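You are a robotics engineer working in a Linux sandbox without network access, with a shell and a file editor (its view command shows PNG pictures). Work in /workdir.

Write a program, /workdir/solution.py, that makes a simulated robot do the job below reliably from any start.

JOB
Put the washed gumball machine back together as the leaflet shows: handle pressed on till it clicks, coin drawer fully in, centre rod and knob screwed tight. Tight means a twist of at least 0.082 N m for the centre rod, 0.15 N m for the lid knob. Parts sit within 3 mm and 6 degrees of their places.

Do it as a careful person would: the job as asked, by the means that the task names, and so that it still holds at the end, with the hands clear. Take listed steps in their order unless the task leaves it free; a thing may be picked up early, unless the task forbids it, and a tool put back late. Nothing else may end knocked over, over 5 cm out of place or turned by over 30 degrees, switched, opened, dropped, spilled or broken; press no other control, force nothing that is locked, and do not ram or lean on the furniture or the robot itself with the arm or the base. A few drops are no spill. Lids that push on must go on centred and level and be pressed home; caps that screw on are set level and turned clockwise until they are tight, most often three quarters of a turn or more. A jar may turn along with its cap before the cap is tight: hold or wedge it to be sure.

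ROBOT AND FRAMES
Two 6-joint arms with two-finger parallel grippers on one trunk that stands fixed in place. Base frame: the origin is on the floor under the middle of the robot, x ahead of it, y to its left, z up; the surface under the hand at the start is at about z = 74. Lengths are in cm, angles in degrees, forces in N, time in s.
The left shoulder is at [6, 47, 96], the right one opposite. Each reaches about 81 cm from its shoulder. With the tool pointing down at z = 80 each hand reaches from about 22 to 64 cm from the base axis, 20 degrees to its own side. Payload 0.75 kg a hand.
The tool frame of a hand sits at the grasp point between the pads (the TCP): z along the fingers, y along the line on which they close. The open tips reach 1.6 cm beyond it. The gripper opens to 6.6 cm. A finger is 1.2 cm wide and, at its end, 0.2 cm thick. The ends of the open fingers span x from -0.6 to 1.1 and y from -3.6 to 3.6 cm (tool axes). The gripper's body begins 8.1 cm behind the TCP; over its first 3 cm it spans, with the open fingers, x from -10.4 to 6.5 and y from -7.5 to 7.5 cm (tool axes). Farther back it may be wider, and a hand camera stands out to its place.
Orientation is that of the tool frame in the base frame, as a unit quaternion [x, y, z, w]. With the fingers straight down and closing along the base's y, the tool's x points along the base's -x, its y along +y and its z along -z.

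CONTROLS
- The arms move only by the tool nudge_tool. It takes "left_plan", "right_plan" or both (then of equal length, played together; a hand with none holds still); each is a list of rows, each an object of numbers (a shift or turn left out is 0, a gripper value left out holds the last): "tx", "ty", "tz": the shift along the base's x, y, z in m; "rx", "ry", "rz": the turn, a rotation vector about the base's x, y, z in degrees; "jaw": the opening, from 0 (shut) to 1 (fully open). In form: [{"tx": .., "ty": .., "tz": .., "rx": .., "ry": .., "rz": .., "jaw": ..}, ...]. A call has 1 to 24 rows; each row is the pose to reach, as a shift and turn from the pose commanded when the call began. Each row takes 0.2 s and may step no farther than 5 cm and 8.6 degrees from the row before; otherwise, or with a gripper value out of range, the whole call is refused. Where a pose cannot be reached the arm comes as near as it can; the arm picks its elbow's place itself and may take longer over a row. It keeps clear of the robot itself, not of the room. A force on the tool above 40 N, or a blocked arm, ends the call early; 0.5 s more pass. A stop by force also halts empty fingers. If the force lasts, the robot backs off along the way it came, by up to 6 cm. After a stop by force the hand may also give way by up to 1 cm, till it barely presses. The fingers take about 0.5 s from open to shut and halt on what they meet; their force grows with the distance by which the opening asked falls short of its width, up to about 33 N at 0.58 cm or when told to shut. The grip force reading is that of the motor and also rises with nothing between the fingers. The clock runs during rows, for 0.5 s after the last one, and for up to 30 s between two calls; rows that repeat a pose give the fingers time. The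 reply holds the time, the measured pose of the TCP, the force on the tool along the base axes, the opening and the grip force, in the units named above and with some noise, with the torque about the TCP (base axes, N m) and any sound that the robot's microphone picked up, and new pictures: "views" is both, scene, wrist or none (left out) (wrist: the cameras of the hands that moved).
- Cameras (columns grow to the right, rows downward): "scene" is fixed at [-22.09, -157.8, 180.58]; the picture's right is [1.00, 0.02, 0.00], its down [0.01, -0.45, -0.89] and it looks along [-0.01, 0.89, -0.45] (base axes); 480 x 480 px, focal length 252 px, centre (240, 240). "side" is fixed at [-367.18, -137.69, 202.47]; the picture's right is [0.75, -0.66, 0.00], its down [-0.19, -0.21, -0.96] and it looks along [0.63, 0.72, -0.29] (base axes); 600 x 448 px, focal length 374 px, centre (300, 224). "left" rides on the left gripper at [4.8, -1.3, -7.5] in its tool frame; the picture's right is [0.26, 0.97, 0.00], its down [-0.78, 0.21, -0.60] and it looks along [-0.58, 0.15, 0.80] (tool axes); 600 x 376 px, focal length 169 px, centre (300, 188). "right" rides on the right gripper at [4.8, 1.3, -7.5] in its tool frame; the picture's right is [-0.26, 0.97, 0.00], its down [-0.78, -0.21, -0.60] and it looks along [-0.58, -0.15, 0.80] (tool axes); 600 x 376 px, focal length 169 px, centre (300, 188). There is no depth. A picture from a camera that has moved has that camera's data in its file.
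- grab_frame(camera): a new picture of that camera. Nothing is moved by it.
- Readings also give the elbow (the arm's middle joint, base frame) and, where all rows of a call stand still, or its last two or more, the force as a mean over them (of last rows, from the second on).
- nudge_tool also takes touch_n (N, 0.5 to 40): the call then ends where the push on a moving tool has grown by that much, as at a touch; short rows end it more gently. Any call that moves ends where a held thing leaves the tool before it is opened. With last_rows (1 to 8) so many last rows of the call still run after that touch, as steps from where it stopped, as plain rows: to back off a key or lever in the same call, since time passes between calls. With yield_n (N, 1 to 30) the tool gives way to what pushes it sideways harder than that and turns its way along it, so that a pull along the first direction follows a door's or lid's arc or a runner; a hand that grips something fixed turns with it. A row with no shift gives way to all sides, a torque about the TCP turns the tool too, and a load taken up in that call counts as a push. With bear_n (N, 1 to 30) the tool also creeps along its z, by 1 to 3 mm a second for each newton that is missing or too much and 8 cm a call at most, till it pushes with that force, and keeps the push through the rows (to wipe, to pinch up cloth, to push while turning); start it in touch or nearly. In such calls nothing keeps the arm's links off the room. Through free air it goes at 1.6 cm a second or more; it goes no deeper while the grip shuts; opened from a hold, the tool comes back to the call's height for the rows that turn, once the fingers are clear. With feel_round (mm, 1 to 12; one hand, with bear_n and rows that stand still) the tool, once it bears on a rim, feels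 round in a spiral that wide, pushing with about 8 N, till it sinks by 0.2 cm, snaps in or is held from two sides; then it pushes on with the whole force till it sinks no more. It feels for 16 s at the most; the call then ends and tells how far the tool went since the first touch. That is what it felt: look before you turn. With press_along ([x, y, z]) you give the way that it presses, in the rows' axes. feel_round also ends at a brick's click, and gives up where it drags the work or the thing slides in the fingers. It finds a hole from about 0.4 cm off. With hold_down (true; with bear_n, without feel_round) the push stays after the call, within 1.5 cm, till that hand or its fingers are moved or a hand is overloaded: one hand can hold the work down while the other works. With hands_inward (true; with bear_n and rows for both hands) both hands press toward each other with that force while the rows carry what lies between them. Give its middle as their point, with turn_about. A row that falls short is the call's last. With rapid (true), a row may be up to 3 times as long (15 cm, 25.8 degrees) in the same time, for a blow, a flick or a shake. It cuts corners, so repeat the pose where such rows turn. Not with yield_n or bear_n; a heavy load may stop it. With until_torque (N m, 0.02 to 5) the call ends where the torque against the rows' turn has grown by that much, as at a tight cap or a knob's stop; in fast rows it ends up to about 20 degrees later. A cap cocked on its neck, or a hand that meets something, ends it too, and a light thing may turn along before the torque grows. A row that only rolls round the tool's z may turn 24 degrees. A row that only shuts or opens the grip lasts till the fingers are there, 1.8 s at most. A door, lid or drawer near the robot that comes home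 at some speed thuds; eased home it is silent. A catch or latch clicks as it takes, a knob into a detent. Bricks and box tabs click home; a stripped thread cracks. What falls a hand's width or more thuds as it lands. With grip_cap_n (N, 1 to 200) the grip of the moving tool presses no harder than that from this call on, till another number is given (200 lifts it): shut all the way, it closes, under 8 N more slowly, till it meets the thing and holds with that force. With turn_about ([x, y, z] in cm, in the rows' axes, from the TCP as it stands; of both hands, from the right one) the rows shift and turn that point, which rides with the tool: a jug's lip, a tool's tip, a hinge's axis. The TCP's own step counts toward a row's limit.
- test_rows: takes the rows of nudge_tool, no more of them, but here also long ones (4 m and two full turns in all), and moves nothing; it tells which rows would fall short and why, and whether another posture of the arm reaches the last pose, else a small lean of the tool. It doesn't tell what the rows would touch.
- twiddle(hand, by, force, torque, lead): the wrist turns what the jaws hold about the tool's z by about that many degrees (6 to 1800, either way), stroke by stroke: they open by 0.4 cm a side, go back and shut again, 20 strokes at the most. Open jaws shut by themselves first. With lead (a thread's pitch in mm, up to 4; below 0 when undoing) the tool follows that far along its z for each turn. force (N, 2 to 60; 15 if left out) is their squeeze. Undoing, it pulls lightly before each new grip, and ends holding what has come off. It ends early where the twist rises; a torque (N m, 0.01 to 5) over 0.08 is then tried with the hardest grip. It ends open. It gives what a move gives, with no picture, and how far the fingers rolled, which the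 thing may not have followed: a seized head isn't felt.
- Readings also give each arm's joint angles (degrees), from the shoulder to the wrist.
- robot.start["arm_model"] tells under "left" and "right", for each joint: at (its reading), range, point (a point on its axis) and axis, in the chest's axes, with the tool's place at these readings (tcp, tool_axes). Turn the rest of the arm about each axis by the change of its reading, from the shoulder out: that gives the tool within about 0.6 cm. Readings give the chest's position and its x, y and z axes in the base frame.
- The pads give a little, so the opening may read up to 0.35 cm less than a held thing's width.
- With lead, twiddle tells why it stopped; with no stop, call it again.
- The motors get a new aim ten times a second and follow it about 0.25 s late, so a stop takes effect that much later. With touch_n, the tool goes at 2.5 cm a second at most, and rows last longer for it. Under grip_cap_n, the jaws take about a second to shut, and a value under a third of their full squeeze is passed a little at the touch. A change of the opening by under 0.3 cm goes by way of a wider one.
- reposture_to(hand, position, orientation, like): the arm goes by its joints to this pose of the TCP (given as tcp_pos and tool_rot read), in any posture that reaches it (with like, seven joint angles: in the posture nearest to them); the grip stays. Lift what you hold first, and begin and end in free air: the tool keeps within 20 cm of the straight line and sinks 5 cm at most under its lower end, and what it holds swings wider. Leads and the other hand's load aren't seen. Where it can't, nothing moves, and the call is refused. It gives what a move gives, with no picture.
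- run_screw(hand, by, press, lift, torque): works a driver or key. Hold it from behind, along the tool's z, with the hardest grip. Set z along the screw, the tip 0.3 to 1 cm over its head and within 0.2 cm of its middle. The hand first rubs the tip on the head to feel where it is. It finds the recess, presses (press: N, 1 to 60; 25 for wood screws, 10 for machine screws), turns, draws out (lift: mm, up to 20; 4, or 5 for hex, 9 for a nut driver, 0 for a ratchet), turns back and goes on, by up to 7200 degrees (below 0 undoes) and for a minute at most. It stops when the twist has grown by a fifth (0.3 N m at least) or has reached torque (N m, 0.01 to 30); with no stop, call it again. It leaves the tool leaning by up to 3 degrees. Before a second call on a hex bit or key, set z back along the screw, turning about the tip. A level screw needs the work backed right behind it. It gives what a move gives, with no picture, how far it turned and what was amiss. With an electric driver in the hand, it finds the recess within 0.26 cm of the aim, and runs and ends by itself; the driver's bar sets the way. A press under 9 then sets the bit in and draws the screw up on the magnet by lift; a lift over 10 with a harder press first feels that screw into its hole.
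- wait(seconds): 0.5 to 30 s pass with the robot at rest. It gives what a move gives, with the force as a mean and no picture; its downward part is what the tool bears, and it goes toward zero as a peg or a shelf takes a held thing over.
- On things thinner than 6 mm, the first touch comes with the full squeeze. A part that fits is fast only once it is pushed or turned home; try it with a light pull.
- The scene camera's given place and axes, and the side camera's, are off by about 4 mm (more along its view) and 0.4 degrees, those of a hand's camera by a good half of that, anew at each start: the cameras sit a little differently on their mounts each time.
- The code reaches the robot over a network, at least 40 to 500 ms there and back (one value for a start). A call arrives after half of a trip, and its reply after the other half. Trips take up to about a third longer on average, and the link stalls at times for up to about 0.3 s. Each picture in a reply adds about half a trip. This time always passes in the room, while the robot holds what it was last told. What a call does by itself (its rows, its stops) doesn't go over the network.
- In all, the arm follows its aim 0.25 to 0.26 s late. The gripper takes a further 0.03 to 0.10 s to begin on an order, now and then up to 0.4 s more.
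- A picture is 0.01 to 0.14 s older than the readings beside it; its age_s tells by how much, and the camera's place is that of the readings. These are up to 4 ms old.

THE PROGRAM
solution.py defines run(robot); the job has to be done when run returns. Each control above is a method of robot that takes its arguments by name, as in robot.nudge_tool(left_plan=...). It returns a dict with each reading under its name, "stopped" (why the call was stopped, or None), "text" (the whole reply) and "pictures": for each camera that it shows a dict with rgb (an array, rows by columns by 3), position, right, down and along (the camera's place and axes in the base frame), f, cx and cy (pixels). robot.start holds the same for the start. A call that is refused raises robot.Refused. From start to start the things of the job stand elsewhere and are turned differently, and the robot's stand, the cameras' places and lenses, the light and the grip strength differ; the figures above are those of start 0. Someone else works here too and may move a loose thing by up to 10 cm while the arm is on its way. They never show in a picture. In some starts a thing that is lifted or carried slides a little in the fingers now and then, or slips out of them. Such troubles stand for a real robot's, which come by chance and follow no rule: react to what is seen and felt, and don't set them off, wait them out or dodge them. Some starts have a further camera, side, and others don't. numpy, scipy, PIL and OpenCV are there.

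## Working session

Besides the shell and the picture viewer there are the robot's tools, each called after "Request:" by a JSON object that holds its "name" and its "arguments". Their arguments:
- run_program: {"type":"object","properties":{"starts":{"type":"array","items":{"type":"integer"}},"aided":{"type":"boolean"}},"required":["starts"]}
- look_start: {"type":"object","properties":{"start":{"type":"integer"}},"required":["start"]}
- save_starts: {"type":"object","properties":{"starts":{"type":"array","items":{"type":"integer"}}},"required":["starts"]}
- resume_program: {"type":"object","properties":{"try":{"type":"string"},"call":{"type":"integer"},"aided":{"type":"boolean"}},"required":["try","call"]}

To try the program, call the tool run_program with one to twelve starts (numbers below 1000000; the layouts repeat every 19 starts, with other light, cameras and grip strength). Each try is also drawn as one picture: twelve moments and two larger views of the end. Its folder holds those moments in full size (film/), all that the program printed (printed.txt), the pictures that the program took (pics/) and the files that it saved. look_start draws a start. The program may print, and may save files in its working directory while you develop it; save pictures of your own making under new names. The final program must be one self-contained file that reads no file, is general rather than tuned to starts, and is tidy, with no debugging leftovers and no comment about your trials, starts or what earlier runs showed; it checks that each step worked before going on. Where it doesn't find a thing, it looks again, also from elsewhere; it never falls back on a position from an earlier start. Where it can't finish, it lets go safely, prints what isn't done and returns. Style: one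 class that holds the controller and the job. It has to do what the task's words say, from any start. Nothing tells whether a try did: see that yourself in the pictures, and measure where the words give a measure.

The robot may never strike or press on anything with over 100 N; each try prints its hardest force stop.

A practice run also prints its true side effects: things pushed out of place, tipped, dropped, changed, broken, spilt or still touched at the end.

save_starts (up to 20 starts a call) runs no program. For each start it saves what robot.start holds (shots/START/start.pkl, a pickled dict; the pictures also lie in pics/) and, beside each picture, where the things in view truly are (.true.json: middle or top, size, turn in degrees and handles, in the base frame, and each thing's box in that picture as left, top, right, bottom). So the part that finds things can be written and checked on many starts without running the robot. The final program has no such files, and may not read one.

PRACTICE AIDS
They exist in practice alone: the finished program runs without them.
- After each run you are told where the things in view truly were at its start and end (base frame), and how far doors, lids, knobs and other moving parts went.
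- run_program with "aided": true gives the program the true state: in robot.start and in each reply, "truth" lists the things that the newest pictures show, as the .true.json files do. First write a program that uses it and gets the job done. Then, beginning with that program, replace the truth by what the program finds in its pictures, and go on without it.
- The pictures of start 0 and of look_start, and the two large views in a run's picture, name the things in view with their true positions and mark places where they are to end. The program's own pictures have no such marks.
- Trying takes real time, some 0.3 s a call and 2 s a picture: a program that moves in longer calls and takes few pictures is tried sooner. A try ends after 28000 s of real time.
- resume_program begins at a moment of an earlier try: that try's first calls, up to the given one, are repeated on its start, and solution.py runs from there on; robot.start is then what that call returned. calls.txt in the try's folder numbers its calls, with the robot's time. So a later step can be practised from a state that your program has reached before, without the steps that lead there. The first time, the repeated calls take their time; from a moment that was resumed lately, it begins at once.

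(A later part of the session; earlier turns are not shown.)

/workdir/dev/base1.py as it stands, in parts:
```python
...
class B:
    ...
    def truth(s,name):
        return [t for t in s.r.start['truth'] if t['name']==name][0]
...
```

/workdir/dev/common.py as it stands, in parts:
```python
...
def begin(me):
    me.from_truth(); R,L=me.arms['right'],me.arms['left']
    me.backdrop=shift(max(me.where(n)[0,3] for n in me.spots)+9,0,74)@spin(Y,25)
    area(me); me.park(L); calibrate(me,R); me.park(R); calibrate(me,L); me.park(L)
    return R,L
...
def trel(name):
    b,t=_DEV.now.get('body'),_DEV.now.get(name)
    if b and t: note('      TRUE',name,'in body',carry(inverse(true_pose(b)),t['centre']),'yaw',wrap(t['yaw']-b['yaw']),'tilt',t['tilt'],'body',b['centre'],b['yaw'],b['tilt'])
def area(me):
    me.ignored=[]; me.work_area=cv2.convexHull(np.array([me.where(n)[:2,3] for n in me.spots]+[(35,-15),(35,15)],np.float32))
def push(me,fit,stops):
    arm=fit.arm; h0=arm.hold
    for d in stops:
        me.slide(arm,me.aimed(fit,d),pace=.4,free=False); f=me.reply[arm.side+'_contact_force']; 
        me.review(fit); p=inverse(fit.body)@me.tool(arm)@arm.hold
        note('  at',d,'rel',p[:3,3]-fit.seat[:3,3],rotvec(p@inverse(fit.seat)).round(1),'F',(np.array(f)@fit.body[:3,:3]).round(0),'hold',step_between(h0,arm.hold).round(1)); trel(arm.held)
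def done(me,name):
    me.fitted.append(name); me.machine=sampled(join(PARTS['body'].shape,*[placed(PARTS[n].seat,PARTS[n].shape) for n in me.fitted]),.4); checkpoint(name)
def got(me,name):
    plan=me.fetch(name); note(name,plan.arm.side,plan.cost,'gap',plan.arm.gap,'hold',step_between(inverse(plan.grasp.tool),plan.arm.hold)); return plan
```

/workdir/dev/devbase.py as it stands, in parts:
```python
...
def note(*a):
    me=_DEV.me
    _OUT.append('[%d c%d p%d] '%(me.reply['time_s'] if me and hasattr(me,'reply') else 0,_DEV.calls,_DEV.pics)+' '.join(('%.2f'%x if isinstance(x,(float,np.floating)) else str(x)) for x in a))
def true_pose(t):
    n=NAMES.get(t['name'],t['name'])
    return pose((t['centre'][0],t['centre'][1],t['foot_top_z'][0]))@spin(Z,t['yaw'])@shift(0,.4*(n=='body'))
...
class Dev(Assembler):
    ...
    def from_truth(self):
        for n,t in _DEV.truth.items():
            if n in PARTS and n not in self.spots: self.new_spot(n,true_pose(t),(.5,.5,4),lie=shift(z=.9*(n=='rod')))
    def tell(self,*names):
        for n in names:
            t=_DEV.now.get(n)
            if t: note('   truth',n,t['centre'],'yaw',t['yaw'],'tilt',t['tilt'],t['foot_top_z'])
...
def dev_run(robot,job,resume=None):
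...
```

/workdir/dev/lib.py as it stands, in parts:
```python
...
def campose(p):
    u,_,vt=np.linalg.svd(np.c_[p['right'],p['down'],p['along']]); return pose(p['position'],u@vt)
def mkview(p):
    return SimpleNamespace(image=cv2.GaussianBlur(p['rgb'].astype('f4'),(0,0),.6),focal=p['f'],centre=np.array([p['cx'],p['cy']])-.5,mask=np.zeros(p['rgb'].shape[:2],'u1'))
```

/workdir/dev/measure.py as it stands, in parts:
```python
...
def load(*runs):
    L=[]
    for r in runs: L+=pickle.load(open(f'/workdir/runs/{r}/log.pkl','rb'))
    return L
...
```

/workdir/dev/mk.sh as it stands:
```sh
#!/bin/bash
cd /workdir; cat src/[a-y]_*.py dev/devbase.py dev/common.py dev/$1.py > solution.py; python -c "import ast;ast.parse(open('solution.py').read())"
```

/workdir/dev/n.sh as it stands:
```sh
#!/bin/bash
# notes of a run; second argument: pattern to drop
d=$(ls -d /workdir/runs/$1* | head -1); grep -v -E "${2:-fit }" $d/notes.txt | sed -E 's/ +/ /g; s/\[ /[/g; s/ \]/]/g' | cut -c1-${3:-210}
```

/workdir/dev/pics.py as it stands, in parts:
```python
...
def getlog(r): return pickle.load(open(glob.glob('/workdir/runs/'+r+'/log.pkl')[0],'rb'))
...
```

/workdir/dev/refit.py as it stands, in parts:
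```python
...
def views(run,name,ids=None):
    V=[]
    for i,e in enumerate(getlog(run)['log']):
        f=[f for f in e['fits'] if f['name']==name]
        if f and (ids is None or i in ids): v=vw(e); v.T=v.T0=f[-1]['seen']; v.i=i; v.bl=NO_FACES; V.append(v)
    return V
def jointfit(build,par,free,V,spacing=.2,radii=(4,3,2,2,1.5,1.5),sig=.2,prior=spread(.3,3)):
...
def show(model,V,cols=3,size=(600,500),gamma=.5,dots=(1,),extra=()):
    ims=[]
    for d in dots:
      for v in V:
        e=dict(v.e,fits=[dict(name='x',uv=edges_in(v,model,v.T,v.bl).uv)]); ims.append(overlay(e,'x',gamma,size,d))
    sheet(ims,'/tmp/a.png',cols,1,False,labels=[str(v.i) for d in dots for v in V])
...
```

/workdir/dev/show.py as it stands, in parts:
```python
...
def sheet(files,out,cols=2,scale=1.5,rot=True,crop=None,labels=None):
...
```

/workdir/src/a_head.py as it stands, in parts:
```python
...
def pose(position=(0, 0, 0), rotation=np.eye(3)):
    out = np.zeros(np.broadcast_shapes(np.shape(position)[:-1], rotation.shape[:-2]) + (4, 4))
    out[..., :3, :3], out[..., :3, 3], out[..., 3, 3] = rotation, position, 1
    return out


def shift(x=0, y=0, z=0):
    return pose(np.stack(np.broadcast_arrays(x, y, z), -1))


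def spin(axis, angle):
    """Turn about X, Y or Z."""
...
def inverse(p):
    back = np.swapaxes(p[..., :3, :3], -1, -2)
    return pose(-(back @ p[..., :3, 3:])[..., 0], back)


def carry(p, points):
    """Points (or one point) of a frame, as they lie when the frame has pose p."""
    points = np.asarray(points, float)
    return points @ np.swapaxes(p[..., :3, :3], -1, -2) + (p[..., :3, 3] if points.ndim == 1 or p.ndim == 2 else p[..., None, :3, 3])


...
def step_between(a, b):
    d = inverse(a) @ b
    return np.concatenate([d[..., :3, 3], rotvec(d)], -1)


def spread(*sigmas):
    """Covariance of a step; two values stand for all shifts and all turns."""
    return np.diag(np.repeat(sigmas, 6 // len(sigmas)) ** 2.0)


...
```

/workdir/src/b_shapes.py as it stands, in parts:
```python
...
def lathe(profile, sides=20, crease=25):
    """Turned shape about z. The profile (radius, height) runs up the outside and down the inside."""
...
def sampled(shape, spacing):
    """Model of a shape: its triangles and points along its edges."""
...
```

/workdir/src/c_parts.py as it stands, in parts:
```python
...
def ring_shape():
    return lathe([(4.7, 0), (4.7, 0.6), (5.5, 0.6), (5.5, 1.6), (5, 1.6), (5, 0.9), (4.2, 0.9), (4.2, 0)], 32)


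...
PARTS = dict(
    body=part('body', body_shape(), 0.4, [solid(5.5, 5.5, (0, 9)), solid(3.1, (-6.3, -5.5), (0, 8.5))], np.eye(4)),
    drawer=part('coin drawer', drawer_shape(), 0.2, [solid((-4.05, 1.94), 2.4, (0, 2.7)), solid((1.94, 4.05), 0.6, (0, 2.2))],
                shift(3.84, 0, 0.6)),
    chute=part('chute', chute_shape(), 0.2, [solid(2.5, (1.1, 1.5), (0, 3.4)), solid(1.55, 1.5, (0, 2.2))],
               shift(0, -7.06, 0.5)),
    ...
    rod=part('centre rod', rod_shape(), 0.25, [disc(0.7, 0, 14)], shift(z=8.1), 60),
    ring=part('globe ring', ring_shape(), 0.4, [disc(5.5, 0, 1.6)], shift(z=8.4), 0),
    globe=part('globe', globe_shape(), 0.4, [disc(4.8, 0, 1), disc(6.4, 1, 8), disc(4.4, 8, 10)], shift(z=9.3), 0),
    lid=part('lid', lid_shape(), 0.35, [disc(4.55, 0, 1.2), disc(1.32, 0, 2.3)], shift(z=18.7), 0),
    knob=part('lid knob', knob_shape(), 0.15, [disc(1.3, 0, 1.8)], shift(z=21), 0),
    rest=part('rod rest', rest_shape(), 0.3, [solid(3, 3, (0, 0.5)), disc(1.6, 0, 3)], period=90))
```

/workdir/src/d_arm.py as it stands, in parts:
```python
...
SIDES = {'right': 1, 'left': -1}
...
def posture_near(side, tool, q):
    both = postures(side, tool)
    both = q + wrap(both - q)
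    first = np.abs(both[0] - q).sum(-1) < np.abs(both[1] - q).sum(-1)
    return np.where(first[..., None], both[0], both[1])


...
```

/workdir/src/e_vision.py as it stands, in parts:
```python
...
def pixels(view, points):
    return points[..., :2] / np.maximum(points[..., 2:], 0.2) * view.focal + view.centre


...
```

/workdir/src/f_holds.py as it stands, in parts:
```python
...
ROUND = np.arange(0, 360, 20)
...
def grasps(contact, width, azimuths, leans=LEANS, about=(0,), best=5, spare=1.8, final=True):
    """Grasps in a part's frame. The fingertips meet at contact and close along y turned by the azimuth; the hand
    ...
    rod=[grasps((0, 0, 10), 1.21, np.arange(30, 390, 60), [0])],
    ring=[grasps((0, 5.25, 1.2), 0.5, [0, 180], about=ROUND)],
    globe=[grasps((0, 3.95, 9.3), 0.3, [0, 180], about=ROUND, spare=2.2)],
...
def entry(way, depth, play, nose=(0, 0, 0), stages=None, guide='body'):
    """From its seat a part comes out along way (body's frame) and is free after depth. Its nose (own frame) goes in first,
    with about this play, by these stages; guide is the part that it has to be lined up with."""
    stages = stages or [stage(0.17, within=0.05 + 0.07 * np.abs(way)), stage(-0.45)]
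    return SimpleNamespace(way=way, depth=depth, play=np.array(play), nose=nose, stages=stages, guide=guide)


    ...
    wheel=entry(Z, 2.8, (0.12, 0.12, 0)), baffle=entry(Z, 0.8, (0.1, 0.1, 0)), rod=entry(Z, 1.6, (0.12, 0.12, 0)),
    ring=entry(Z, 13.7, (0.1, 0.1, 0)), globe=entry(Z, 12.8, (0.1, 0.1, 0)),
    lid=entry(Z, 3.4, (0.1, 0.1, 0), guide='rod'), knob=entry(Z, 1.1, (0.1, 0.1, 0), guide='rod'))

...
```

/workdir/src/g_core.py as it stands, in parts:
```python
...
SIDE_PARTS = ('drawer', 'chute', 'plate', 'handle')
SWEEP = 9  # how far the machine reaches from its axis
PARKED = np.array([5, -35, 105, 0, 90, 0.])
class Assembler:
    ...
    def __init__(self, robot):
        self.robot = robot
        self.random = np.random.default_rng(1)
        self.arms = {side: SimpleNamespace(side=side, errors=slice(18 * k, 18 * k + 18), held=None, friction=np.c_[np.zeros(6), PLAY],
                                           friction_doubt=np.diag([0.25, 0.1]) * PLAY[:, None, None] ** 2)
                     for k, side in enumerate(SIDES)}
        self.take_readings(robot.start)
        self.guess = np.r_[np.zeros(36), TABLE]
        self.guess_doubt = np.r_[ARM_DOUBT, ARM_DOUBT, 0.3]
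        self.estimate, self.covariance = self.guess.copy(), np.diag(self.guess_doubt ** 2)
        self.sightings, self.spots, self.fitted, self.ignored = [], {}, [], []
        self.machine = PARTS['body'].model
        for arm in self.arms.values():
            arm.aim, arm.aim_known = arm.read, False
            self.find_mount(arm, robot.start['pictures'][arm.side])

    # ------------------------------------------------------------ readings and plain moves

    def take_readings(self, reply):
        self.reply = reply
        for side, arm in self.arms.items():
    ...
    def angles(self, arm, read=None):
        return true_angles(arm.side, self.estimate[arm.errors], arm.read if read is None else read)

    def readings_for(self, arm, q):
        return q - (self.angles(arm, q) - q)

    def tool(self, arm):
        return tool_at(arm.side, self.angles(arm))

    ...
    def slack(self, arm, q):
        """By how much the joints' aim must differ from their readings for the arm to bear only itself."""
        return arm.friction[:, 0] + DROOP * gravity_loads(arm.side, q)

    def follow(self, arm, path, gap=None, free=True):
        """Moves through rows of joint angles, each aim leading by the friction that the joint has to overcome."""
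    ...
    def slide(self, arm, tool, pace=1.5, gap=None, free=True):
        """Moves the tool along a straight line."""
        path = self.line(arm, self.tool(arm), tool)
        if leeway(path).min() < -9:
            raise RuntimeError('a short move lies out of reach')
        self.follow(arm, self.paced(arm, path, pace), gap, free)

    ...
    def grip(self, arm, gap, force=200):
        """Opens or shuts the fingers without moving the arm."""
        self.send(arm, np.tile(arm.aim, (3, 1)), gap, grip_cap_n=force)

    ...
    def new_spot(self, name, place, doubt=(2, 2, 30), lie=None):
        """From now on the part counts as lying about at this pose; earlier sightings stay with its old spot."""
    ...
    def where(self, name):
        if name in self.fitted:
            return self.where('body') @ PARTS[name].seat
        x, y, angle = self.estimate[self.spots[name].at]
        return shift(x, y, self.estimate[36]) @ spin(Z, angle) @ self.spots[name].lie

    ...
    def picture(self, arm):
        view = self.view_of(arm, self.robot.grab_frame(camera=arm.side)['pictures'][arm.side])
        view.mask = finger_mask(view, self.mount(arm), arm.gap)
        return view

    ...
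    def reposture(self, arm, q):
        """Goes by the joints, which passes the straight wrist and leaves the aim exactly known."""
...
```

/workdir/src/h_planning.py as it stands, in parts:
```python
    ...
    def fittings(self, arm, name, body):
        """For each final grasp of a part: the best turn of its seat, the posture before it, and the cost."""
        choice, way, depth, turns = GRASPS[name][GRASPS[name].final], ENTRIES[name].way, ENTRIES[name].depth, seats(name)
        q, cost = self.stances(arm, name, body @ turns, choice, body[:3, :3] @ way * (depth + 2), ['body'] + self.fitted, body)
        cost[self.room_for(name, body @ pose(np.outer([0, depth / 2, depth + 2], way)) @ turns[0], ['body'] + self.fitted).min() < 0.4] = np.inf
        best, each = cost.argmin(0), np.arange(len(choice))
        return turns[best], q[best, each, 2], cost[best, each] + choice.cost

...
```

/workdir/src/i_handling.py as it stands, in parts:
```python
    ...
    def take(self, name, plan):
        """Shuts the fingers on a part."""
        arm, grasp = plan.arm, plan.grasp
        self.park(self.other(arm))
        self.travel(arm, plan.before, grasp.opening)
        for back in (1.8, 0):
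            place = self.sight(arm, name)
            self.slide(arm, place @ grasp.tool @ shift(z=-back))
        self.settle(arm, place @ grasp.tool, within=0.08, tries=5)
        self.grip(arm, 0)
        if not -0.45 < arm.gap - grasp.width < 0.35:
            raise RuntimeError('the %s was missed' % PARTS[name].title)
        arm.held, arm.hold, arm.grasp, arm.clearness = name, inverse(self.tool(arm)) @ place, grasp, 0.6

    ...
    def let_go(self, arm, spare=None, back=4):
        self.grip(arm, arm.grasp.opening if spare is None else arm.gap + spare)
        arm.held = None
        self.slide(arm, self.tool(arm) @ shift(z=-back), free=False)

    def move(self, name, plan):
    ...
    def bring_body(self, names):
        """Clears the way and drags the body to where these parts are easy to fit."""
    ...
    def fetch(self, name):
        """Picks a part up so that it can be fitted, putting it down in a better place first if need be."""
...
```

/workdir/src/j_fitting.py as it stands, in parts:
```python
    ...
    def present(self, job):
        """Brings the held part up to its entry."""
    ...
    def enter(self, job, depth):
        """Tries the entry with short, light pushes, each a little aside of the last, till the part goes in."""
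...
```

View /tmp/a.png

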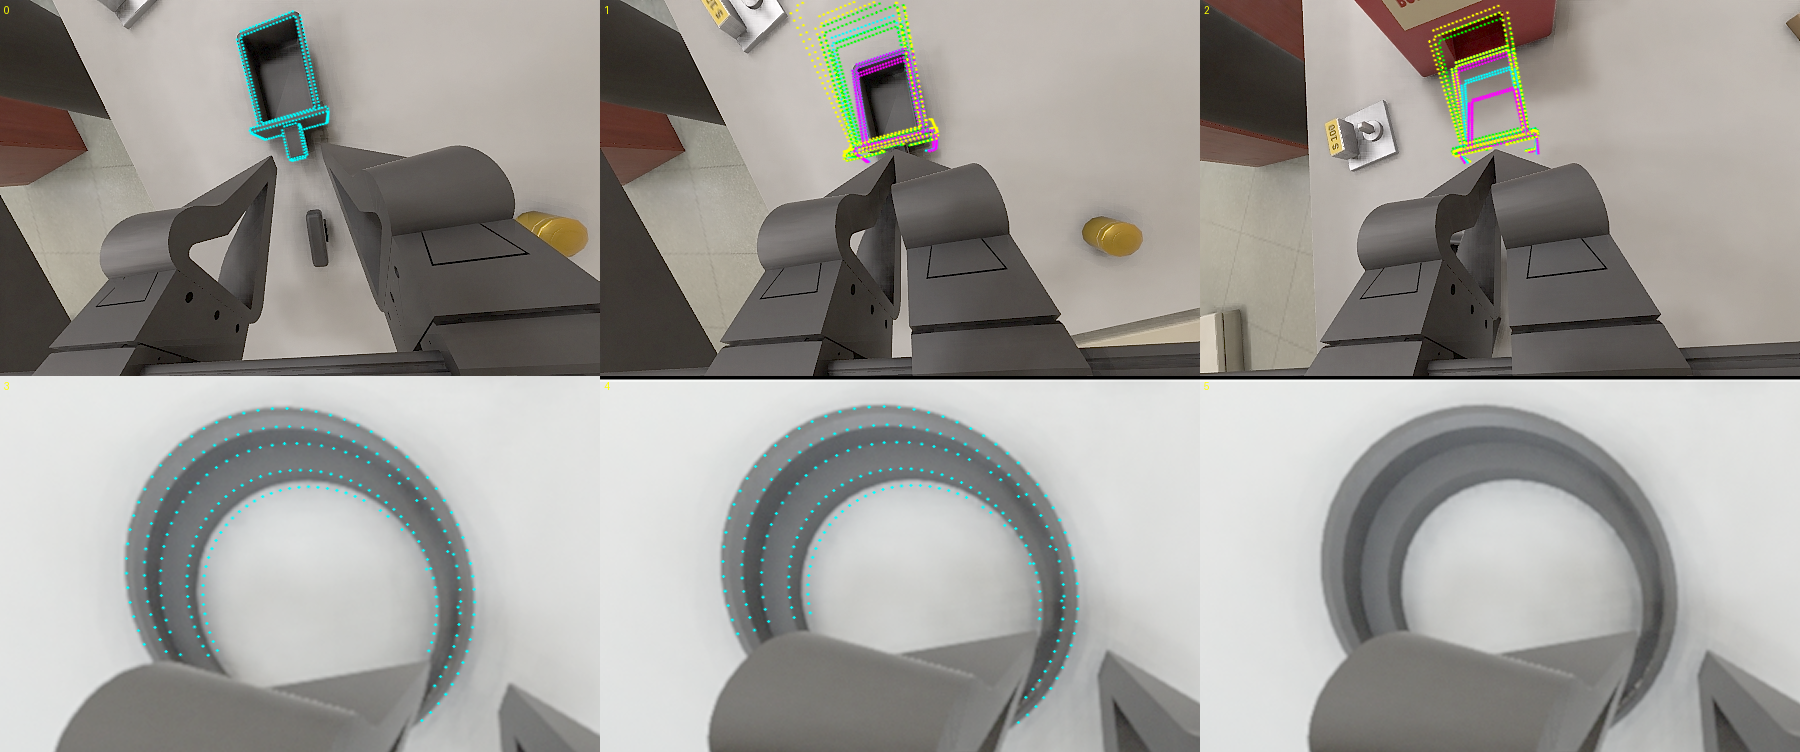

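```bash
cd /workdir && export OMP_NUM_THREADS=1; cat dev/m_more.py dev/m_globe.py | cut -c1-260; python - <<'E'
exec(open('dev/refit.py').read())
S=getlog('020_start4'); print(S['state']['arms']['left'].gap)
E
ls runs/020_start4/film; ls runs/00[2-7]*/ | head -60 | tr '\n' ' '
```

```text
from measure import *
np.seterr(all='ignore')
from m_parts import *
def globe(p):
    prof=[(p['r0'],0),(p['r0'],p['z0'])]+[(p['a%d'%i],z) for i,z in enumerate((2.3,3.5,4.7,5.9,7.3))]+[(p['r1'],p['z1']),(p['r1'],10)]
    s=lathe(prof,crease=89); e=s[1]; keep=(e[:,12]!=0)
    return join((np.zeros((0,3,3)),e[keep]),lines(arc(p['r0'],0,pieces=32)),lines(arc(p['r1'],10,pieces=32)),lines(arc(p['i1'],10,pieces=32)))
par=dict(r0=4.8,z0=1.,z1=9.,r1=4.2,i1=3.9,**{'a%d'%i:r for i,r in enumerate((5.7,6.25,6.4,6.2,5.6))})
L=load('005_start10'); V=views_of(L,'gumball globe',(0,0,0)); m=sampled(globe(par),.3)
for v in V: coarse(m,v,sig=(.8,.8,.5,2.5,2.5,2.5),R=40)
par=jointfit(globe,par,list(par),V,.2,radii=(8,6,6,5,4,3,2,2,1.5,1.5),prior=(2,2,2,4,4,4),sig=.15)
overlay(sampled(globe(par),.3),V,'/tmp/a.png',3,600,1.3)
f,par=PARTS['dispensing wheel']; par=dict(t=1.,hr=1.39,h=1.97,ir=.83,pr=1.09,pd=2.93,a=0); V=views_of(L,'dispensing wheel',(0,0,0))
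m=sampled(f(par),.2)
for v in V: coarse(m,v,sig=(.8,.8,.5,2.5,2.5,2.5),R=40)
print([[x['yaw'] for x in L[v['i']][3] if x['name']=='dispensing wheel'] for v in V])
ims=[ortho(v,(0,0,1),X,Y,(-5,5),(-5,5),45,1,1) for v in V]
sheet(ims,'/tmp/b.png',4,1,False)
cv2.imwrite('/tmp/a.png',np.vstack([cv2.imread('/tmp/a.png'),cv2.imread('/tmp/b.png')]))
exec(open('/workdir/dev/m_finger.py').read().replace("par=dict(y0=0,k=.08,zt=1.6,xa=-.35,xb=.7,xc=1.95,xe=-1.45,t0=.2,t1=1.3,dx=0,x0=.2,z0=-.7,x1=-.7,x2=1.2)","par=dict(y0=0.005,k=.097,zt=1.56,xa=-.09,xb=.83,xc=1.92,xe=-2.07,t0=.4,t1=1.42,dx=0.05,x0=.28,z0=-.2
print(np.array([v['M'] for v in V[1::2]]).mean(0).round(4).tolist())
from measure import *
np.seterr(all='ignore')
def globe(p):
    zs=np.linspace(p['z0'],p['z1'],9)
    prof=[(p['r0'],0),(p['r0'],p['z0'])]+[(p['a%d'%i],z) for i,z in enumerate(zs[1:-1])]+[(p['r1'],p['z1']),(p['r1'],10)]
    s=lathe(prof,crease=89)
    return join((np.zeros((0,3,3)),s[1][s[1][:,12]<0]),lines(arc(p['r0'],0,pieces=32)),lines(arc(p['r1'],10,pieces=32)),lines(arc(p['i1'],10,pieces=32)),lines(arc(p['i0'],0,pieces=32)))
par=dict(r0=4.9,z0=.9,z1=9.,r1=4.2,i1=3.85,i0=4.55,**{'a%d'%i:r for i,r in enumerate((5.6,6.1,6.35,6.35,6.15,5.8,5.1))})
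L=load('005_start10'); V=views_of(L,'gumball globe',(0,0,0)); m=sampled(globe(par),.3)
for v in V: coarse(m,v,sig=(.8,.8,.5,2.5,2.5,2.5),R=40)
par=jointfit(globe,par,list(par),V,.2,radii=(6,6,5,4,3,2,2,1.5,1.5),prior=(2,2,2,4,4,4))
overlay(sampled(globe(par),.3),V,'/tmp/a.png',3,600,1.3)
v=V[2]; eye=inverse(v['T'])[:3,3]; a=unit(np.cross(Z,eye))
L=load('005_start9'); W=views_of(L,'centre rod',(0,0,0))
def rod(p):
    hexa=[turn(Z*(30+60*k))[:2,0]*p['r'] for k in range(6)]
    return join(box(-3,3,-3,3,0,p['b']),lathe([(p['br'],p['b']),(p['br'],3),(0,3)]),prism(hexa,p['h0'],p['h1']),lathe([(p['t'],p['h1']),(p['t'],14.8),(0,14.9)]))
pr=dict(r=.69,b=.5,br=1.6,h0=3,h1=12.3,t=.3); m=sampled(rod(pr),.2)
for v in W: coarse(m,v,sig=(.8,.8,.5,2.5,2.5,2.5),R=40)
W=[W[0],W[3]]
pr=jointfit(rod,pr,list(pr),W,.2,radii=(6,6,5,4,3,2,2,1.5,1.5),prior=(2,2,2,4,4,4))
overlay(sampled(rod(pr),.3),W,'/tmp/b.png',3,600,1.)
v=W[1]; eye=inverse(v['T'])[:3,3]; a=unit(np.cross(Z,eye))
o=cv2.resize(ortho(v,(0,0,0),a,Z,(-3,3),(0,16),50,1.,1)[...,::-1],None,fx=.75,fy=.75)
cv2.imwrite('/tmp/a.png',np.vstack([cv2.imread('/tmp/a.png'),np.hstack([cv2.imread('/tmp/b.png')[:,:1800-o.shape[1]],o])]))
1.13
00_0s.png
01_23s.png
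02_48s.png
03_72s.png
04_93s.png
05_115s.png
06_130s.png
07_154s.png
08_184s.png
09_223s.png
10_263s.png
11_336s.png
runs/002_start4/: pics  runs/003_start4/: calls.txt film film.png log.pkl pics printed.txt solution.py  runs/004_start4/: calls.txt film film.png log.pkl pics printed.txt solution.py  runs/005_start10/: calls.txt film film.png log.pkl pics printed.txt solution.py  runs/005_start5/: calls.txt film film.png log.pkl pics printed.txt solution.py  runs/005_start9/: calls.txt film film.png log.pkl pics printed.txt solution.py  runs/006_start17/: calls.txt film film.png log.pkl pics printed.txt solution.py  runs/007_start0/: calls.txt film 
```

```bash
cd /workdir && export OMP_NUM_THREADS=1; python - <<'E'
exec(open('dev/refit.py').read())
V=views('020_start4','ring')
def ring(p): return lathe([(4.7,0),(4.7,.6),(5.5,.6),(5.5,1.6),(p['a'],1.6),(p['a'],p['l']),(p['i'],p['l']),(p['i'],p['b'])],32)
par=jointfit(ring,dict(a=5,l=.9,i=4.25,b=.2),['a','l','i','b'],V,.3,radii=(5,4,3,2,2,1.5,1.5),prior=spread(.5,2))
for v in V: print(step_between(v.T0,v.T))
show(sampled(ring(par),.5),V,3,(600,520),.4,(1,))
import shutil; shutil.copy('/tmp/a.png','/tmp/b.png')
L=pickle.load(open('runs/005_start10/log.pkl','rb'))+pickle.load(open('runs/005_start9/log.pkl','rb'))+pickle.load(open('runs/005_start5/log.pkl','rb'))
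ims=[]
for tag,h,p,t,l in L:
    if tag.startswith('globe ring'):
        x=[x for x in t if x['name']=='globe ring'][0]; v=mkview(p); c=pixels(v,carry(inverse(campose(p)),x['centre'])); s=2.6
        ims.append(cv2.warpAffine((255*(p['rgb']/255.)**.45).astype('u1'),np.array([[s,0,300-s*c[0]],[0,s,220-s*c[1]]]),(600,440),flags=cv2.INTER_CUBIC))
sheet(ims[:6],'/tmp/c.png',3,1,False)
a,b=cv2.imread('/tmp/b.png'),cv2.imread('/tmp/c.png'); a=np.pad(a,((0,0),(0,b.shape[1]-a.shape[1]),(0,0))); cv2.imwrite('/tmp/a.png',np.vstack([a,b]))
E
```

```text
a=4.949(0.004) l=0.895(0.007) i=4.191(0.006) b=0.253(0.013)
41:0.73 42:0.72
[ 0.01 -0.    0.05  0.15  0.42  0.37]
[ 0.02 -0.01  0.03  0.59  0.62 -0.06]
```

View /tmp/a.png

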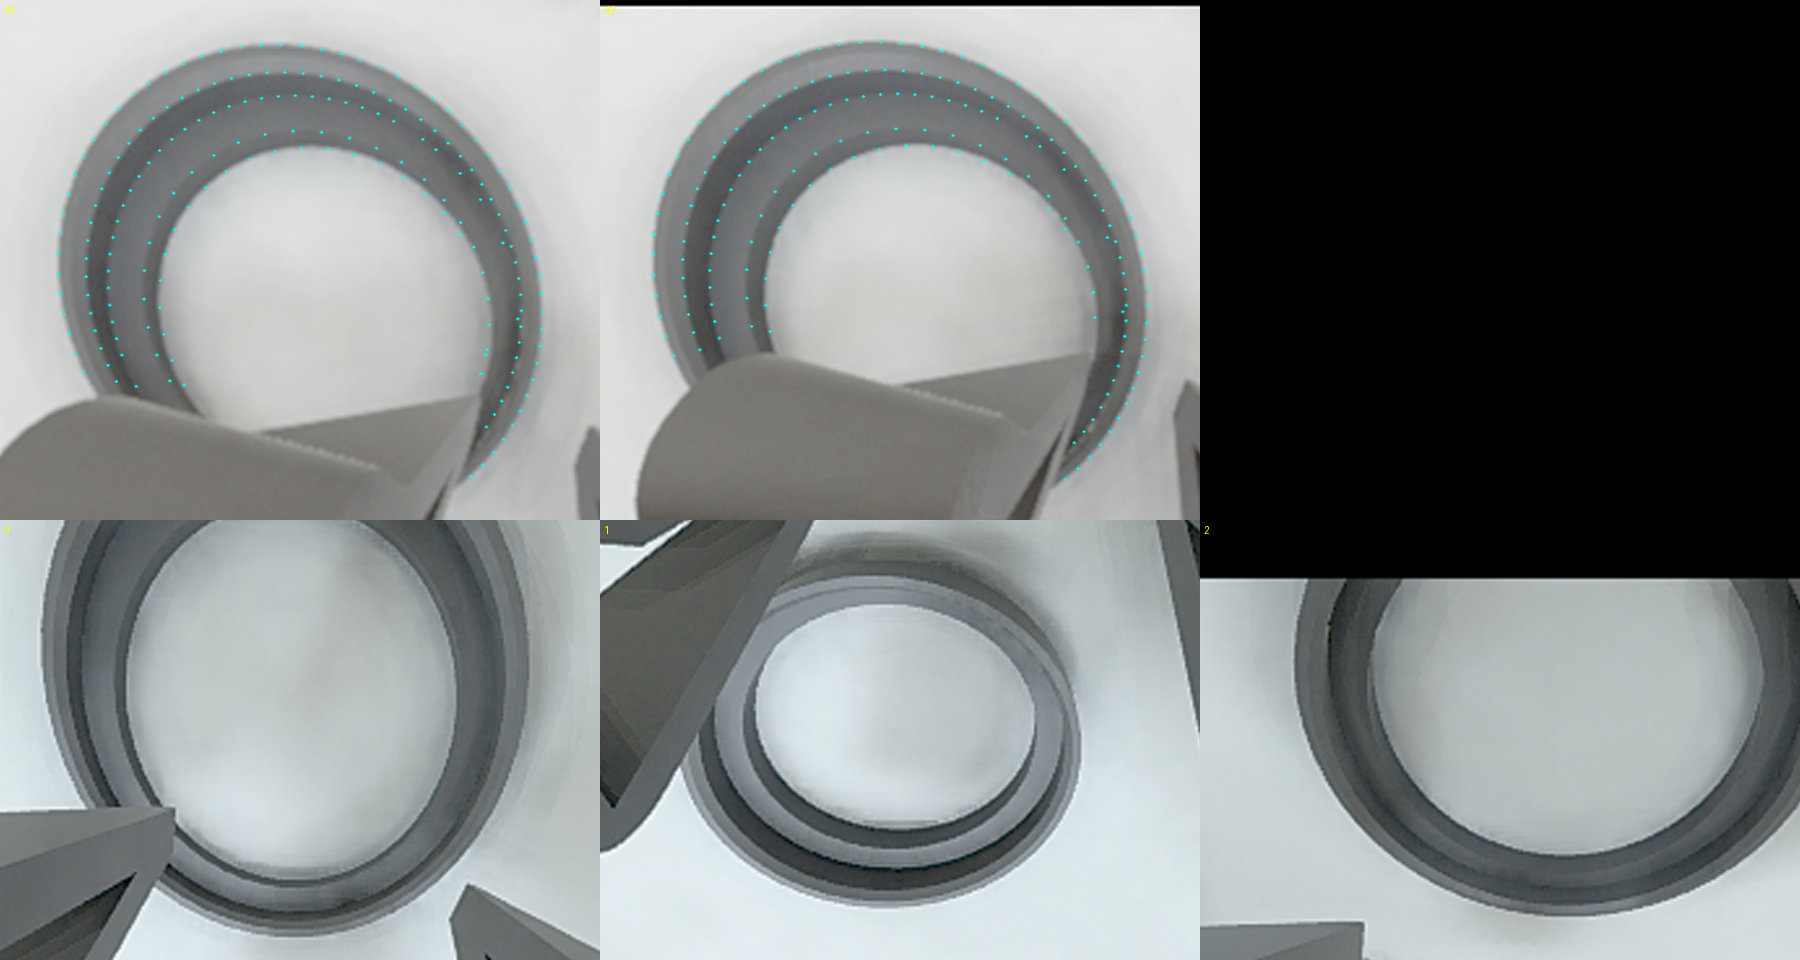

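```bash
cd /workdir && export OMP_NUM_THREADS=1; dev/n.sh 018_start4 "fit " 300| tail -12; python - <<'E'
exec(open('dev/refit.py').read())
for r in ('018_start4','020_start4'):
    L=getlog(r)['log']
    for i,e in enumerate(L):
        if e['held']=='rod' or (i and L[i-1]['held']=='rod'): print(r,i,e['read'],e['gap'])
E
```

```text
[258 c138 p40] <twiddle> fingers rolled: 242.0 / strokes: 4
[322 c138 p40] 6.62 [-0.31 0.08 18.4]
[322 c139 p41] TRUE rod in body [0.03 -0. 15.1] yaw -120.00 tilt 0 body [29.6, -2.7, 78.5] -176.00 0
[322 c140 p41] <twiddle> stopped: the force on the tool changed by as much as was asked; the commanded pose is now the measured one / fingers rolled: 2.0 / strokes: 2
[388 c140 p41] 6.62 [-0.14 0.09 21.01]
[388 c141 p42] TRUE rod in body [0.03 -0. 15.1] yaw -121.00 tilt 0 body [29.6, -2.7, 78.5] -176.00 0
[388 c142 p42] <twiddle> fingers rolled: 3.0 / strokes: 3 / stopped: the arm has no room for the strokes
[420 c142 p42] 0.46 [-0.05 0.18 21.06]
[420 c143 p43] TRUE rod in body [-0.07 0.01 15.1] yaw -121.00 tilt 0 body [29.6, -2.7, 78.5] -176.00 0
[420 c144 p43] <nudge_tool> right hand out of reach, approached as far as the arm can: row 5 (row 5: joint 6 at its end (1 is at the shoulder); short by 1.3 cm and 1.0 degrees) / stopped in row 6 (right hand): the force on the tool passed its limit at 40 N ; the commanded pose is now the measured on
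[423 c145 p44] TRUE rod in body [-0.57 0.04 15.4] yaw -121.00 tilt 3 body [30.1, -3.1, 80.9] -176.00 3
[423 c145 p44] real 316.09 cpu 33.16
018_start4 33 [  42.89   24.37   90.06   -1.87   65.15 -100.85] 1.11
018_start4 34 [ 63.05  29.51  65.71  -1.08  85.   -93.07] 1.11
018_start4 35 [ 63.31  30.32  67.01  -1.67  82.28 -92.71] 1.11
018_start4 36 [ 63.4   30.11  69.47  -1.74  80.23 -92.56] 1.11
018_start4 37 [ 63.67  30.27  70.    -2.2   79.43 -92.37] 1.11
018_start4 38 [ 63.63  30.39  70.79  -2.1   78.44 -92.79] 1.11
018_start4 39 [ 63.47  30.42  70.87  -2.43  78.08 -92.46] 1.11
018_start4 40 [ 61.62  30.97  71.19  -0.5   77.63 175.23] 6.62
018_start4 41 [ 61.25  31.94  64.54   0.89  85.97 174.94] 6.62
018_start4 42 [ 60.93  31.93  64.52   1.71  86.39 175.37] 0.46
018_start4 43 [ 59.75  33.09  57.99   1.06  92.89 175.36] 0.43
020_start4 33 [ 43.21  24.48  89.62  -2.38  65.29 -98.74] 1.11
020_start4 34 [ 63.52  29.19  66.37  -1.85  83.96 -91.42] 1.11
020_start4 35 [ 63.5   29.58  68.16  -1.74  81.67 -91.39] 1.11
020_start4 36 [ 63.59  30.17  69.39  -1.91  80.05 -91.3 ] 1.11
020_start4 37 [ 63.6   30.24  70.34  -2.    78.83 -91.29] 1.11
020_start4 38 [ 63.49  30.65  70.66  -2.15  78.21 -91.28] 1.11
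020_start4 39 [ 61.98  29.45  73.52  -0.5   76.54 175.25] 1.3
020_start4 40 [ 61.69  27.55  65.03  -0.62  86.78 175.29] 2.98
```

```bash
cd /workdir && export OMP_NUM_THREADS=1; cat > dev/sub.py <<'E'
def sub(f,a,b,c=1):
    f='/workdir/'+f; s=open(f).read(); assert a in s,(f,a[:70]); open(f,'w').write(s.replace(a,b,c))
def cut(f,a,b,new):
    f='/workdir/'+f; s=open(f).read(); i=s.index(a); j=s.index(b,i+1) if b else len(s); open(f,'w').write(s[:i]+new+s[j:])
E
python - <<'E'
exec(open('dev/sub.py').read())
sub('src/c_parts.py',"lathe([(4.7, 0), (4.7, 0.6), (5.5, 0.6), (5.5, 1.6), (5, 1.6), (5, 0.9), (4.2, 0.9), (4.2, 0)], 32)","lathe([(4.7, 0), (4.7, 0.3), (5.5, 0.3), (5.5, 1.6), (4.95, 1.6), (4.95, 0.9), (4.2, 0.9), (4.2, 0.27)], 32)")
sub('src/c_parts.py',"shift(z=8.4), 0","shift(z=8.7), 0"); sub('src/c_parts.py',"shift(z=9.3), 0","shift(z=9.6), 0"); sub('src/c_parts.py',"shift(z=18.7), 0","shift(z=19.1), 0"); sub('src/c_parts.py',"shift(z=21), 0","shift(z=21.4), 0")
sub('src/f_holds.py',"grasps((0, 5.25, 1.2), 0.5, [0, 180], about=ROUND)","grasps((0, 4.85, 1.2), 1.3, [0, 180], about=ROUND, spare=1.6)")
sub('src/f_holds.py',"entry(Z, 13.7,","entry(Z, 13.4,"); sub('src/f_holds.py',"entry(Z, 12.8,","entry(Z, 12.5,"); sub('src/f_holds.py',"lid=entry(Z, 3.4,","lid=entry(Z, 3,"); sub('src/f_holds.py',"knob=entry(Z, 1.1,","knob=entry(Z, 0.7,")
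sub('src/g_core.py',"""        arm.aim, arm.aim_known = arm.read, False

    def send""","""        arm.aim, arm.aim_known = arm.read, False
        if arm.held and ('left the tool' in (self.reply['stopped'] or '') or arm.gap < arm.held_gap - 0.8):
            name, arm.held = arm.held, None
            self.new_spot(name, self.tool(arm) @ arm.hold, (3, 3, 40))
            raise RuntimeError('the %s slipped out of the fingers' % PARTS[name].title)

    def send""")
sub('src/i_handling.py',"arm.held, arm.hold, arm.grasp, arm.clearness = name, inverse(self.tool(arm)) @ place, grasp, 0.6","arm.held, arm.hold, arm.grasp = name, inverse(self.tool(arm)) @ place, grasp\n        arm.held_gap, arm.clearness = arm.gap, 0.6")
sub('src/i_handling.py',"""        self.grip(arm, arm.grasp.opening if spare is None else arm.gap + spare)
        arm.held = None
""","""        arm.held = None
        self.grip(arm, arm.grasp.opening if spare is None else arm.gap + spare)
""")
sub('src/i_handling.py',"if not -0.45 < arm.gap - grasp.width < 0.35:\n            raise RuntimeError('the %s was missed' % PARTS[name].title)","if not max(-0.45, 0.05 - grasp.width) < arm.gap - grasp.width < 0.35:\n            raise RuntimeError('the %s was missed' % PARTS[name].title)")
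sub('src/h_planning.py',"""        best, each = cost.argmin(0), np.arange(len(choice))
        return turns""","""        if name in TIGHT:
            cost += np.nan_to_num(SIDES[arm.side] * q[..., 0, 5] / 150 + 1)
        best, each = cost.argmin(0), np.arange(len(choice))
        return turns""")
sub('src/g_core.py',"SWEEP = 9","TIGHT = dict(rod=0.082, knob=0.15)  # N m\nSWEEP = 9")
sub('dev/common.py',"""    plan=me.fetch(name); note""","""    for k in range(4):
        try: plan=me.fetch(name); me.present(plan); break
        except RuntimeError as e:
            note('TROUBLE',e,[a.gap for a in me.arms.values()])
            arm=[a for a in me.arms.values() if np.abs(me.angles(a)-PARKED).max()>9][0]
            if arm.held: raise
            me.reposture(arm,me.angles(arm)); me.grip(arm,3+arm.gap); me.slide(arm,me.tool(arm)@shift(z=-6)); me.picture(arm); me.tell(name); t=_DEV.truth[name]
            if t['tilt']>5: raise
            me.new_spot(name,true_pose(t),(.5,.5,4))
    note""")
E
cat > dev/x4.py <<'E'
def roll(me,plan,deg,press=.15):
    arm=plan.arm; T=me.tool(arm); A=plan.axis
    path=[me.angles(arm)]
    for a in np.linspace(0,deg,int(abs(deg)/6)+2)[1:]: path.append(posture_near(arm.side,A@spin(Z,-plan.turned-a)@inverse(A)@plan.T0,path[-1]))
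    plan.turned+=deg; rd=me.readings_for(arm,np.array(path[1:])); aims=rd+me.slack(arm,rd)
    me.send(arm,np.r_[aims,aims[-1:],aims[-1:],aims[-1:]])
    return np.array(me.reply[arm.side+'_moment'])@me.tool(arm)[:3,2]
def screwtest(me,plan,over):
    arm=plan.arm; name=plan.name; plan.axis=me.tool(arm)@arm.hold; plan.axis=pose(plan.axis[:3,3]); plan.T0=shift(z=-.2)@me.tool(arm); plan.turned=0; s=SIDES[arm.side]
    def go(deg,cap):
        if s*arm.read[5]+deg>160:
            arm.held=None; me.grip(arm,arm.gap+1.2); m=roll(me,plan,-240); note('back',m,arm.read); me.grip(arm,0,cap); arm.held=name
        m=roll(me,plan,deg); r=me.robot.wait(seconds=1); m2=np.array(r[arm.side+'_moment'])@me.tool(arm)[:3,2]
        me.picture(arm); t=_DEV.now.get(name,{}); b=_DEV.now.get('body',{})
        note('cap',cap,'turned',plan.turned,'M',m,m2,'lag',s*(arm.aim-arm.read)[5],'gap',arm.gap,'gf',me.reply[arm.side+'_grasp_force'],'yaw',t.get('yaw'),t.get('foot_top_z'),'body',b.get('yaw'),'rod',_DEV.now.get('rod',{}).get('yaw'),'z',me.tool(arm)[2,3]); return abs(m2)
    me.grip(arm,0,8); n=0
    for k in range(16):
        n+=go(60,8)>.13
        if n>1: break
    for cap in ((12,12,18,25,200,200) if over else (12,)):
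        me.grip(arm,0,cap); go(35,cap)
    me.follow(arm,me.angles(arm)[None],free=False)
def job(me):
    R,L=begin(me); me.from_truth(); area(me); four=me.where('body')[0,3]<30
    def put(name,stops,spare=None):
        plan=got(me,name); me.enter(plan,plan.door.depth)
        if name=='wheel': me.enter(plan,2.0)
        push(me,plan,stops); me.let_go(plan.arm,spare); me.picture(plan.arm); trel(name); done(me,name)
    if me.where('body')[0,3]>40:
        me.bring_body(['drawer']); me.tell('body')
        put('drawer',[3,1,-.4])
        me.bring_body(['chute','plate','handle']); me.tell('body')
        put('chute',[6,3,.5,-.2]); put('plate',[3,1,-.2],.4); put('handle',[0,-.4,-.8,-1.2,-1.8])
    else:
        me.bring_body(['wheel']); me.tell('body')
        put('wheel',[-.2]); put('baffle',[-.2])
        plan=got(me,'rod'); arm=plan.arm; me.enter(plan,plan.door.depth); push(me,plan,[-.1])
        screwtest(me,plan,four); me.let_go(arm,back=6); me.picture(arm); trel('rod'); done(me,'rod')
        for name,stops in (('ring',[3,.7,0,-.4]),('globe',[3,1,0,-.5]),('lid',[2,1.2,.5,0,-.5])):
            plan=got(me,name)
            if name=='lid': me.enter(plan,3)
            push(me,plan,stops); me.let_go(plan.arm); me.picture(plan.arm); trel(name)
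            t=_DEV.now[name]; PARTS[name].seat[2,3]=t['foot_top_z'][0]-74; me.tell(name); done(me,name)
        plan=got(me,'knob'); arm=plan.arm; me.enter(plan,plan.door.depth); push(me,plan,[-.1])
        screwtest(me,plan,True); me.let_go(arm,back=6); me.picture(arm); me.tell('knob','lid','rod','globe','ring')
def run(robot): dev_run(robot,job)
E
dev/mk.sh x4
```

```text
(no output)
```

Request:
{"name": "run_program", "arguments": {"starts": [4,5,16,2], "aided": true}}

```text
start 4: the program ran to its end; ended at 503 s after 277 calls; force stops 0; side effects: none; picture: runs/021_start4/film.png
truly, at the start (base frame, cm): gumball machine body middle [27.2, 0.5, 78.5], turned -161.0 degrees; coin drawer middle [33.1, 16.5, 75.3], turned 70.0 degrees; gumball chute middle [44.2, 41.3, 75.7], turned 118.0 degrees; coin plate middle [34.4, -26.1, 74.8], turned 55.0 degrees; dispensing wheel middle [38.9, 55.2, 75.0], turned -83.0 degrees; baffle plate middle [52.8, -27.8, 74.7], turned 163.0 degrees; globe ring middle [65.7, 36.8, 74.8], turned -76.0 degrees; gumball globe middle [48.2, 23.5, 79.0], turned 57.0 degrees; globe lid middle [30.5, 38.3, 75.1], turned -163.0 degrees; turning handle middle [42.7, 2.9, 75.2], turned 167.0 degrees; centre rod middle [40.3, -16.9, 81.9], turned -69.0 degrees; lid knob middle [47.6, -16.9, 74.9], turned -110.0 degrees; rod rest middle [40.3, -16.9, 75.5], turned -69.0 degrees; leaflet middle [78.4, 6.1, 87.3], turned -86.0 degrees
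truly, at the end (base frame, cm): gumball machine body middle [30.1, -2.9, 78.5], turned -179.0 degrees; coin drawer middle [33.1, 16.5, 75.3], turned 70.0 degrees; gumball chute middle [44.2, 41.3, 75.7], turned 118.0 degrees; coin plate middle [34.4, -26.1, 74.8], turned 55.0 degrees; dispensing wheel middle [30.1, -3.3, 81.2], turned 61.0 degrees; baffle plate middle [30.2, -3.2, 82.9], turned -179.0 degrees; globe ring middle [30.2, -3.3, 83.4], turned -141.0 degrees; gumball globe middle [48.2, 23.5, 79.0], turned 57.0 degrees; globe lid middle [30.5, 38.3, 75.1], turned -163.0 degrees; turning handle middle [42.7, 2.9, 75.2], turned 167.0 degrees; centre rod middle [30.1, -3.3, 88.9], turned -86.0 degrees; lid knob middle [47.6, -16.9, 74.9], turned -110.0 degrees; leaflet middle [78.4, 6.1, 87.3], turned -86.0 degrees; rod rest middle [40.2, -17.0, 75.5], turned -69.0 degrees
EXC UnboundLocalError("cannot access local variable 'plan' where it is not associated with a value")

start 5: the program ran to its end; ended at 494 s after 266 calls; force stops 0; side effects: none; picture: runs/021_start5/film.png
truly, at the start (base frame, cm): gumball machine body middle [45.8, -15.0, 78.5], turned -55.0 degrees; coin drawer middle [40.5, -33.9, 75.3], turned -99.0 degrees; gumball chute middle [60.3, 17.6, 75.7], turned 134.0 degrees; coin plate middle [33.2, -20.6, 74.8], turned 99.0 degrees; dispensing wheel middle [42.2, 6.5, 75.0], turned -4.0 degrees; baffle plate middle [69.2, -45.0, 74.7], turned 177.0 degrees; globe ring middle [51.3, 34.2, 74.8], turned 179.0 degrees; gumball globe middle [57.5, 5.9, 79.0], turned 173.0 degrees; globe lid middle [36.5, 20.6, 75.1], turned -120.0 degrees; turning handle middle [39.0, -43.3, 75.2], turned -104.0 degrees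; centre rod middle [66.4, -22.1, 81.9], turned -74.0 degrees; lid knob middle [52.5, -48.3, 74.9], turned 160.0 degrees
truly, at the end (base frame, cm): gumball machine body middle [45.9, -10.4, 78.5], turned -94.0 degrees; coin drawer middle [46.0, -14.3, 75.9], turned -94.0 degrees; gumball chute middle [39.2, -9.9, 76.3], turned -94.0 degrees; coin plate middle [39.9, -9.9, 80.4], turned -94.0 degrees; dispensing wheel middle [42.2, 6.5, 75.0], turned -4.0 degrees; baffle plate middle [69.2, -45.0, 74.7], turned 177.0 degrees; globe ring middle [51.3, 34.2, 74.8], turned 179.0 degrees; gumball globe middle [57.5, 5.9, 79.0], turned 173.0 degrees; globe lid middle [36.5, 20.6, 75.1], turned -120.0 degrees; turning handle middle [32.5, -9.9, 74.7], turned -101.0 degrees; centre rod middle [66.4, -22.1, 81.9], turned -74.0 degrees; lid knob middle [52.5, -48.3, 74.9], turned 160.0 degrees; rod rest middle [66.4, -22.1, 75.5], turned -74.0 degrees; folded teal t-shirt middle [42.1, 54.0, 77.1], turned -89.0 degrees; folded teal t-shirt middle [42.0, 53.2, 75.0], turned -91.0 degrees

start 16: the program ran to its end; ended at 84 s after 28 calls; force stops 0; side effects: none; picture: runs/021_start16/film.png
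truly, at the start (base frame, cm): gumball machine body middle [33.0, 9.8, 78.5], turned -84.0 degrees; coin drawer middle [30.4, -12.0, 75.3], turned 14.0 degrees; gumball chute middle [39.8, -2.9, 75.7], turned -123.0 degrees; coin plate middle [43.8, -17.2, 74.8], turned 163.0 degrees; dispensing wheel middle [49.7, 10.9, 75.0], turned -177.0 degrees; baffle plate middle [48.9, -38.3, 74.7], turned -88.0 degrees; globe ring middle [51.0, 40.5, 74.8], turned -109.0 degrees; gumball globe middle [64.4, 9.8, 79.0], turned -171.0 degrees; globe lid middle [49.8, 26.4, 75.1], turned 174.0 degrees; turning handle middle [39.0, -10.5, 75.2], turned 52.0 degrees; centre rod middle [43.3, -25.8, 81.9], turned -95.0 degrees; lid knob middle [35.8, -33.3, 74.9], turned 73.0 degrees; rod rest middle [43.3, -25.8, 75.5], turned -95.0 degrees
truly, at the end (base frame, cm): gumball machine body middle [33.0, 9.8, 78.5], turned -84.0 degrees; coin drawer middle [30.4, -12.0, 75.3], turned 14.0 degrees; gumball chute middle [39.8, -2.9, 75.7], turned -123.0 degrees; coin plate middle [43.8, -17.2, 74.8], turned 163.0 degrees; dispensing wheel middle [49.7, 10.9, 75.0], turned -177.0 degrees; baffle plate middle [48.9, -38.3, 74.7], turned -88.0 degrees; globe ring middle [51.0, 40.5, 74.8], turned -109.0 degrees; gumball globe middle [64.4, 9.8, 79.0], turned -171.0 degrees; globe lid middle [49.8, 26.4, 75.1], turned 174.0 degrees; turning handle middle [39.0, -10.5, 75.2], turned 52.0 degrees; centre rod middle [43.3, -25.8, 81.9], turned -95.0 degrees; lid knob middle [35.8, -33.3, 74.9], turned 73.0 degrees; folded teal t-shirt middle [37.1, 64.0, 77.1], turned -89.0 degrees
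EXC RuntimeError('the dispensing wheel is out of reach')

start 2: the program ran to its end; ended at 663 s after 313 calls; force stops 0; side effects: gum drawer is still touched; picture: runs/021_start2/film.png
truly, at the start (base frame, cm): gumball machine body middle [52.5, -7.6, 78.5], turned 176.0 degrees; coin drawer middle [34.9, -23.4, 75.3], turned -155.0 degrees; gumball chute middle [42.8, 4.5, 75.7], turned 168.0 degrees; coin plate middle [51.6, -34.2, 74.8], turned -101.0 degrees; dispensing wheel middle [38.4, 18.4, 75.0], turned -48.0 degrees; baffle plate middle [65.7, -37.3, 74.7], turned -76.0 degrees; globe ring middle [70.0, 36.7, 74.8], turned -174.0 degrees; gumball globe middle [57.0, 18.3, 79.0], turned 69.0 degrees; globe lid middle [47.9, 40.5, 75.1], turned 68.0 degrees; turning handle middle [44.8, 9.3, 75.2], turned -10.0 degrees; centre rod middle [53.4, -20.3, 81.9], turned -102.0 degrees; lid knob middle [37.5, -5.5, 74.9], turned -42.0 degrees; rod rest middle [53.4, -20.3, 75.5], turned -102.0 degrees
truly, at the end (base frame, cm): gumball machine body middle [49.2, -7.6, 78.5], turned -106.0 degrees; coin drawer middle [46.9, -17.6, 76.1], turned -102.0 degrees; gumball chute middle [42.8, 4.5, 75.7], turned 168.0 degrees; coin plate middle [51.6, -34.2, 74.8], turned -101.0 degrees; dispensing wheel middle [38.4, 18.4, 75.0], turned -48.0 degrees; baffle plate middle [65.7, -37.3, 74.7], turned -76.0 degrees; globe ring middle [70.0, 36.7, 74.8], turned -174.0 degrees; gumball globe middle [57.0, 18.3, 79.0], turned 69.0 degrees; globe lid middle [47.9, 40.5, 75.1], turned 68.0 degrees; turning handle middle [44.8, 9.3, 75.2], turned -10.0 degrees; centre rod middle [53.4, -20.3, 81.9], turned -102.0 degrees; lid knob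 middle [37.5, -5.5, 74.9], turned -42.0 degrees; rod rest middle [53.4, -20.3, 75.5], turned -103.0 degrees; folded teal t-shirt middle [42.1, 64.0, 77.1], turned -89.0 degrees
EXC RuntimeError('the coin drawer does not go in')
```

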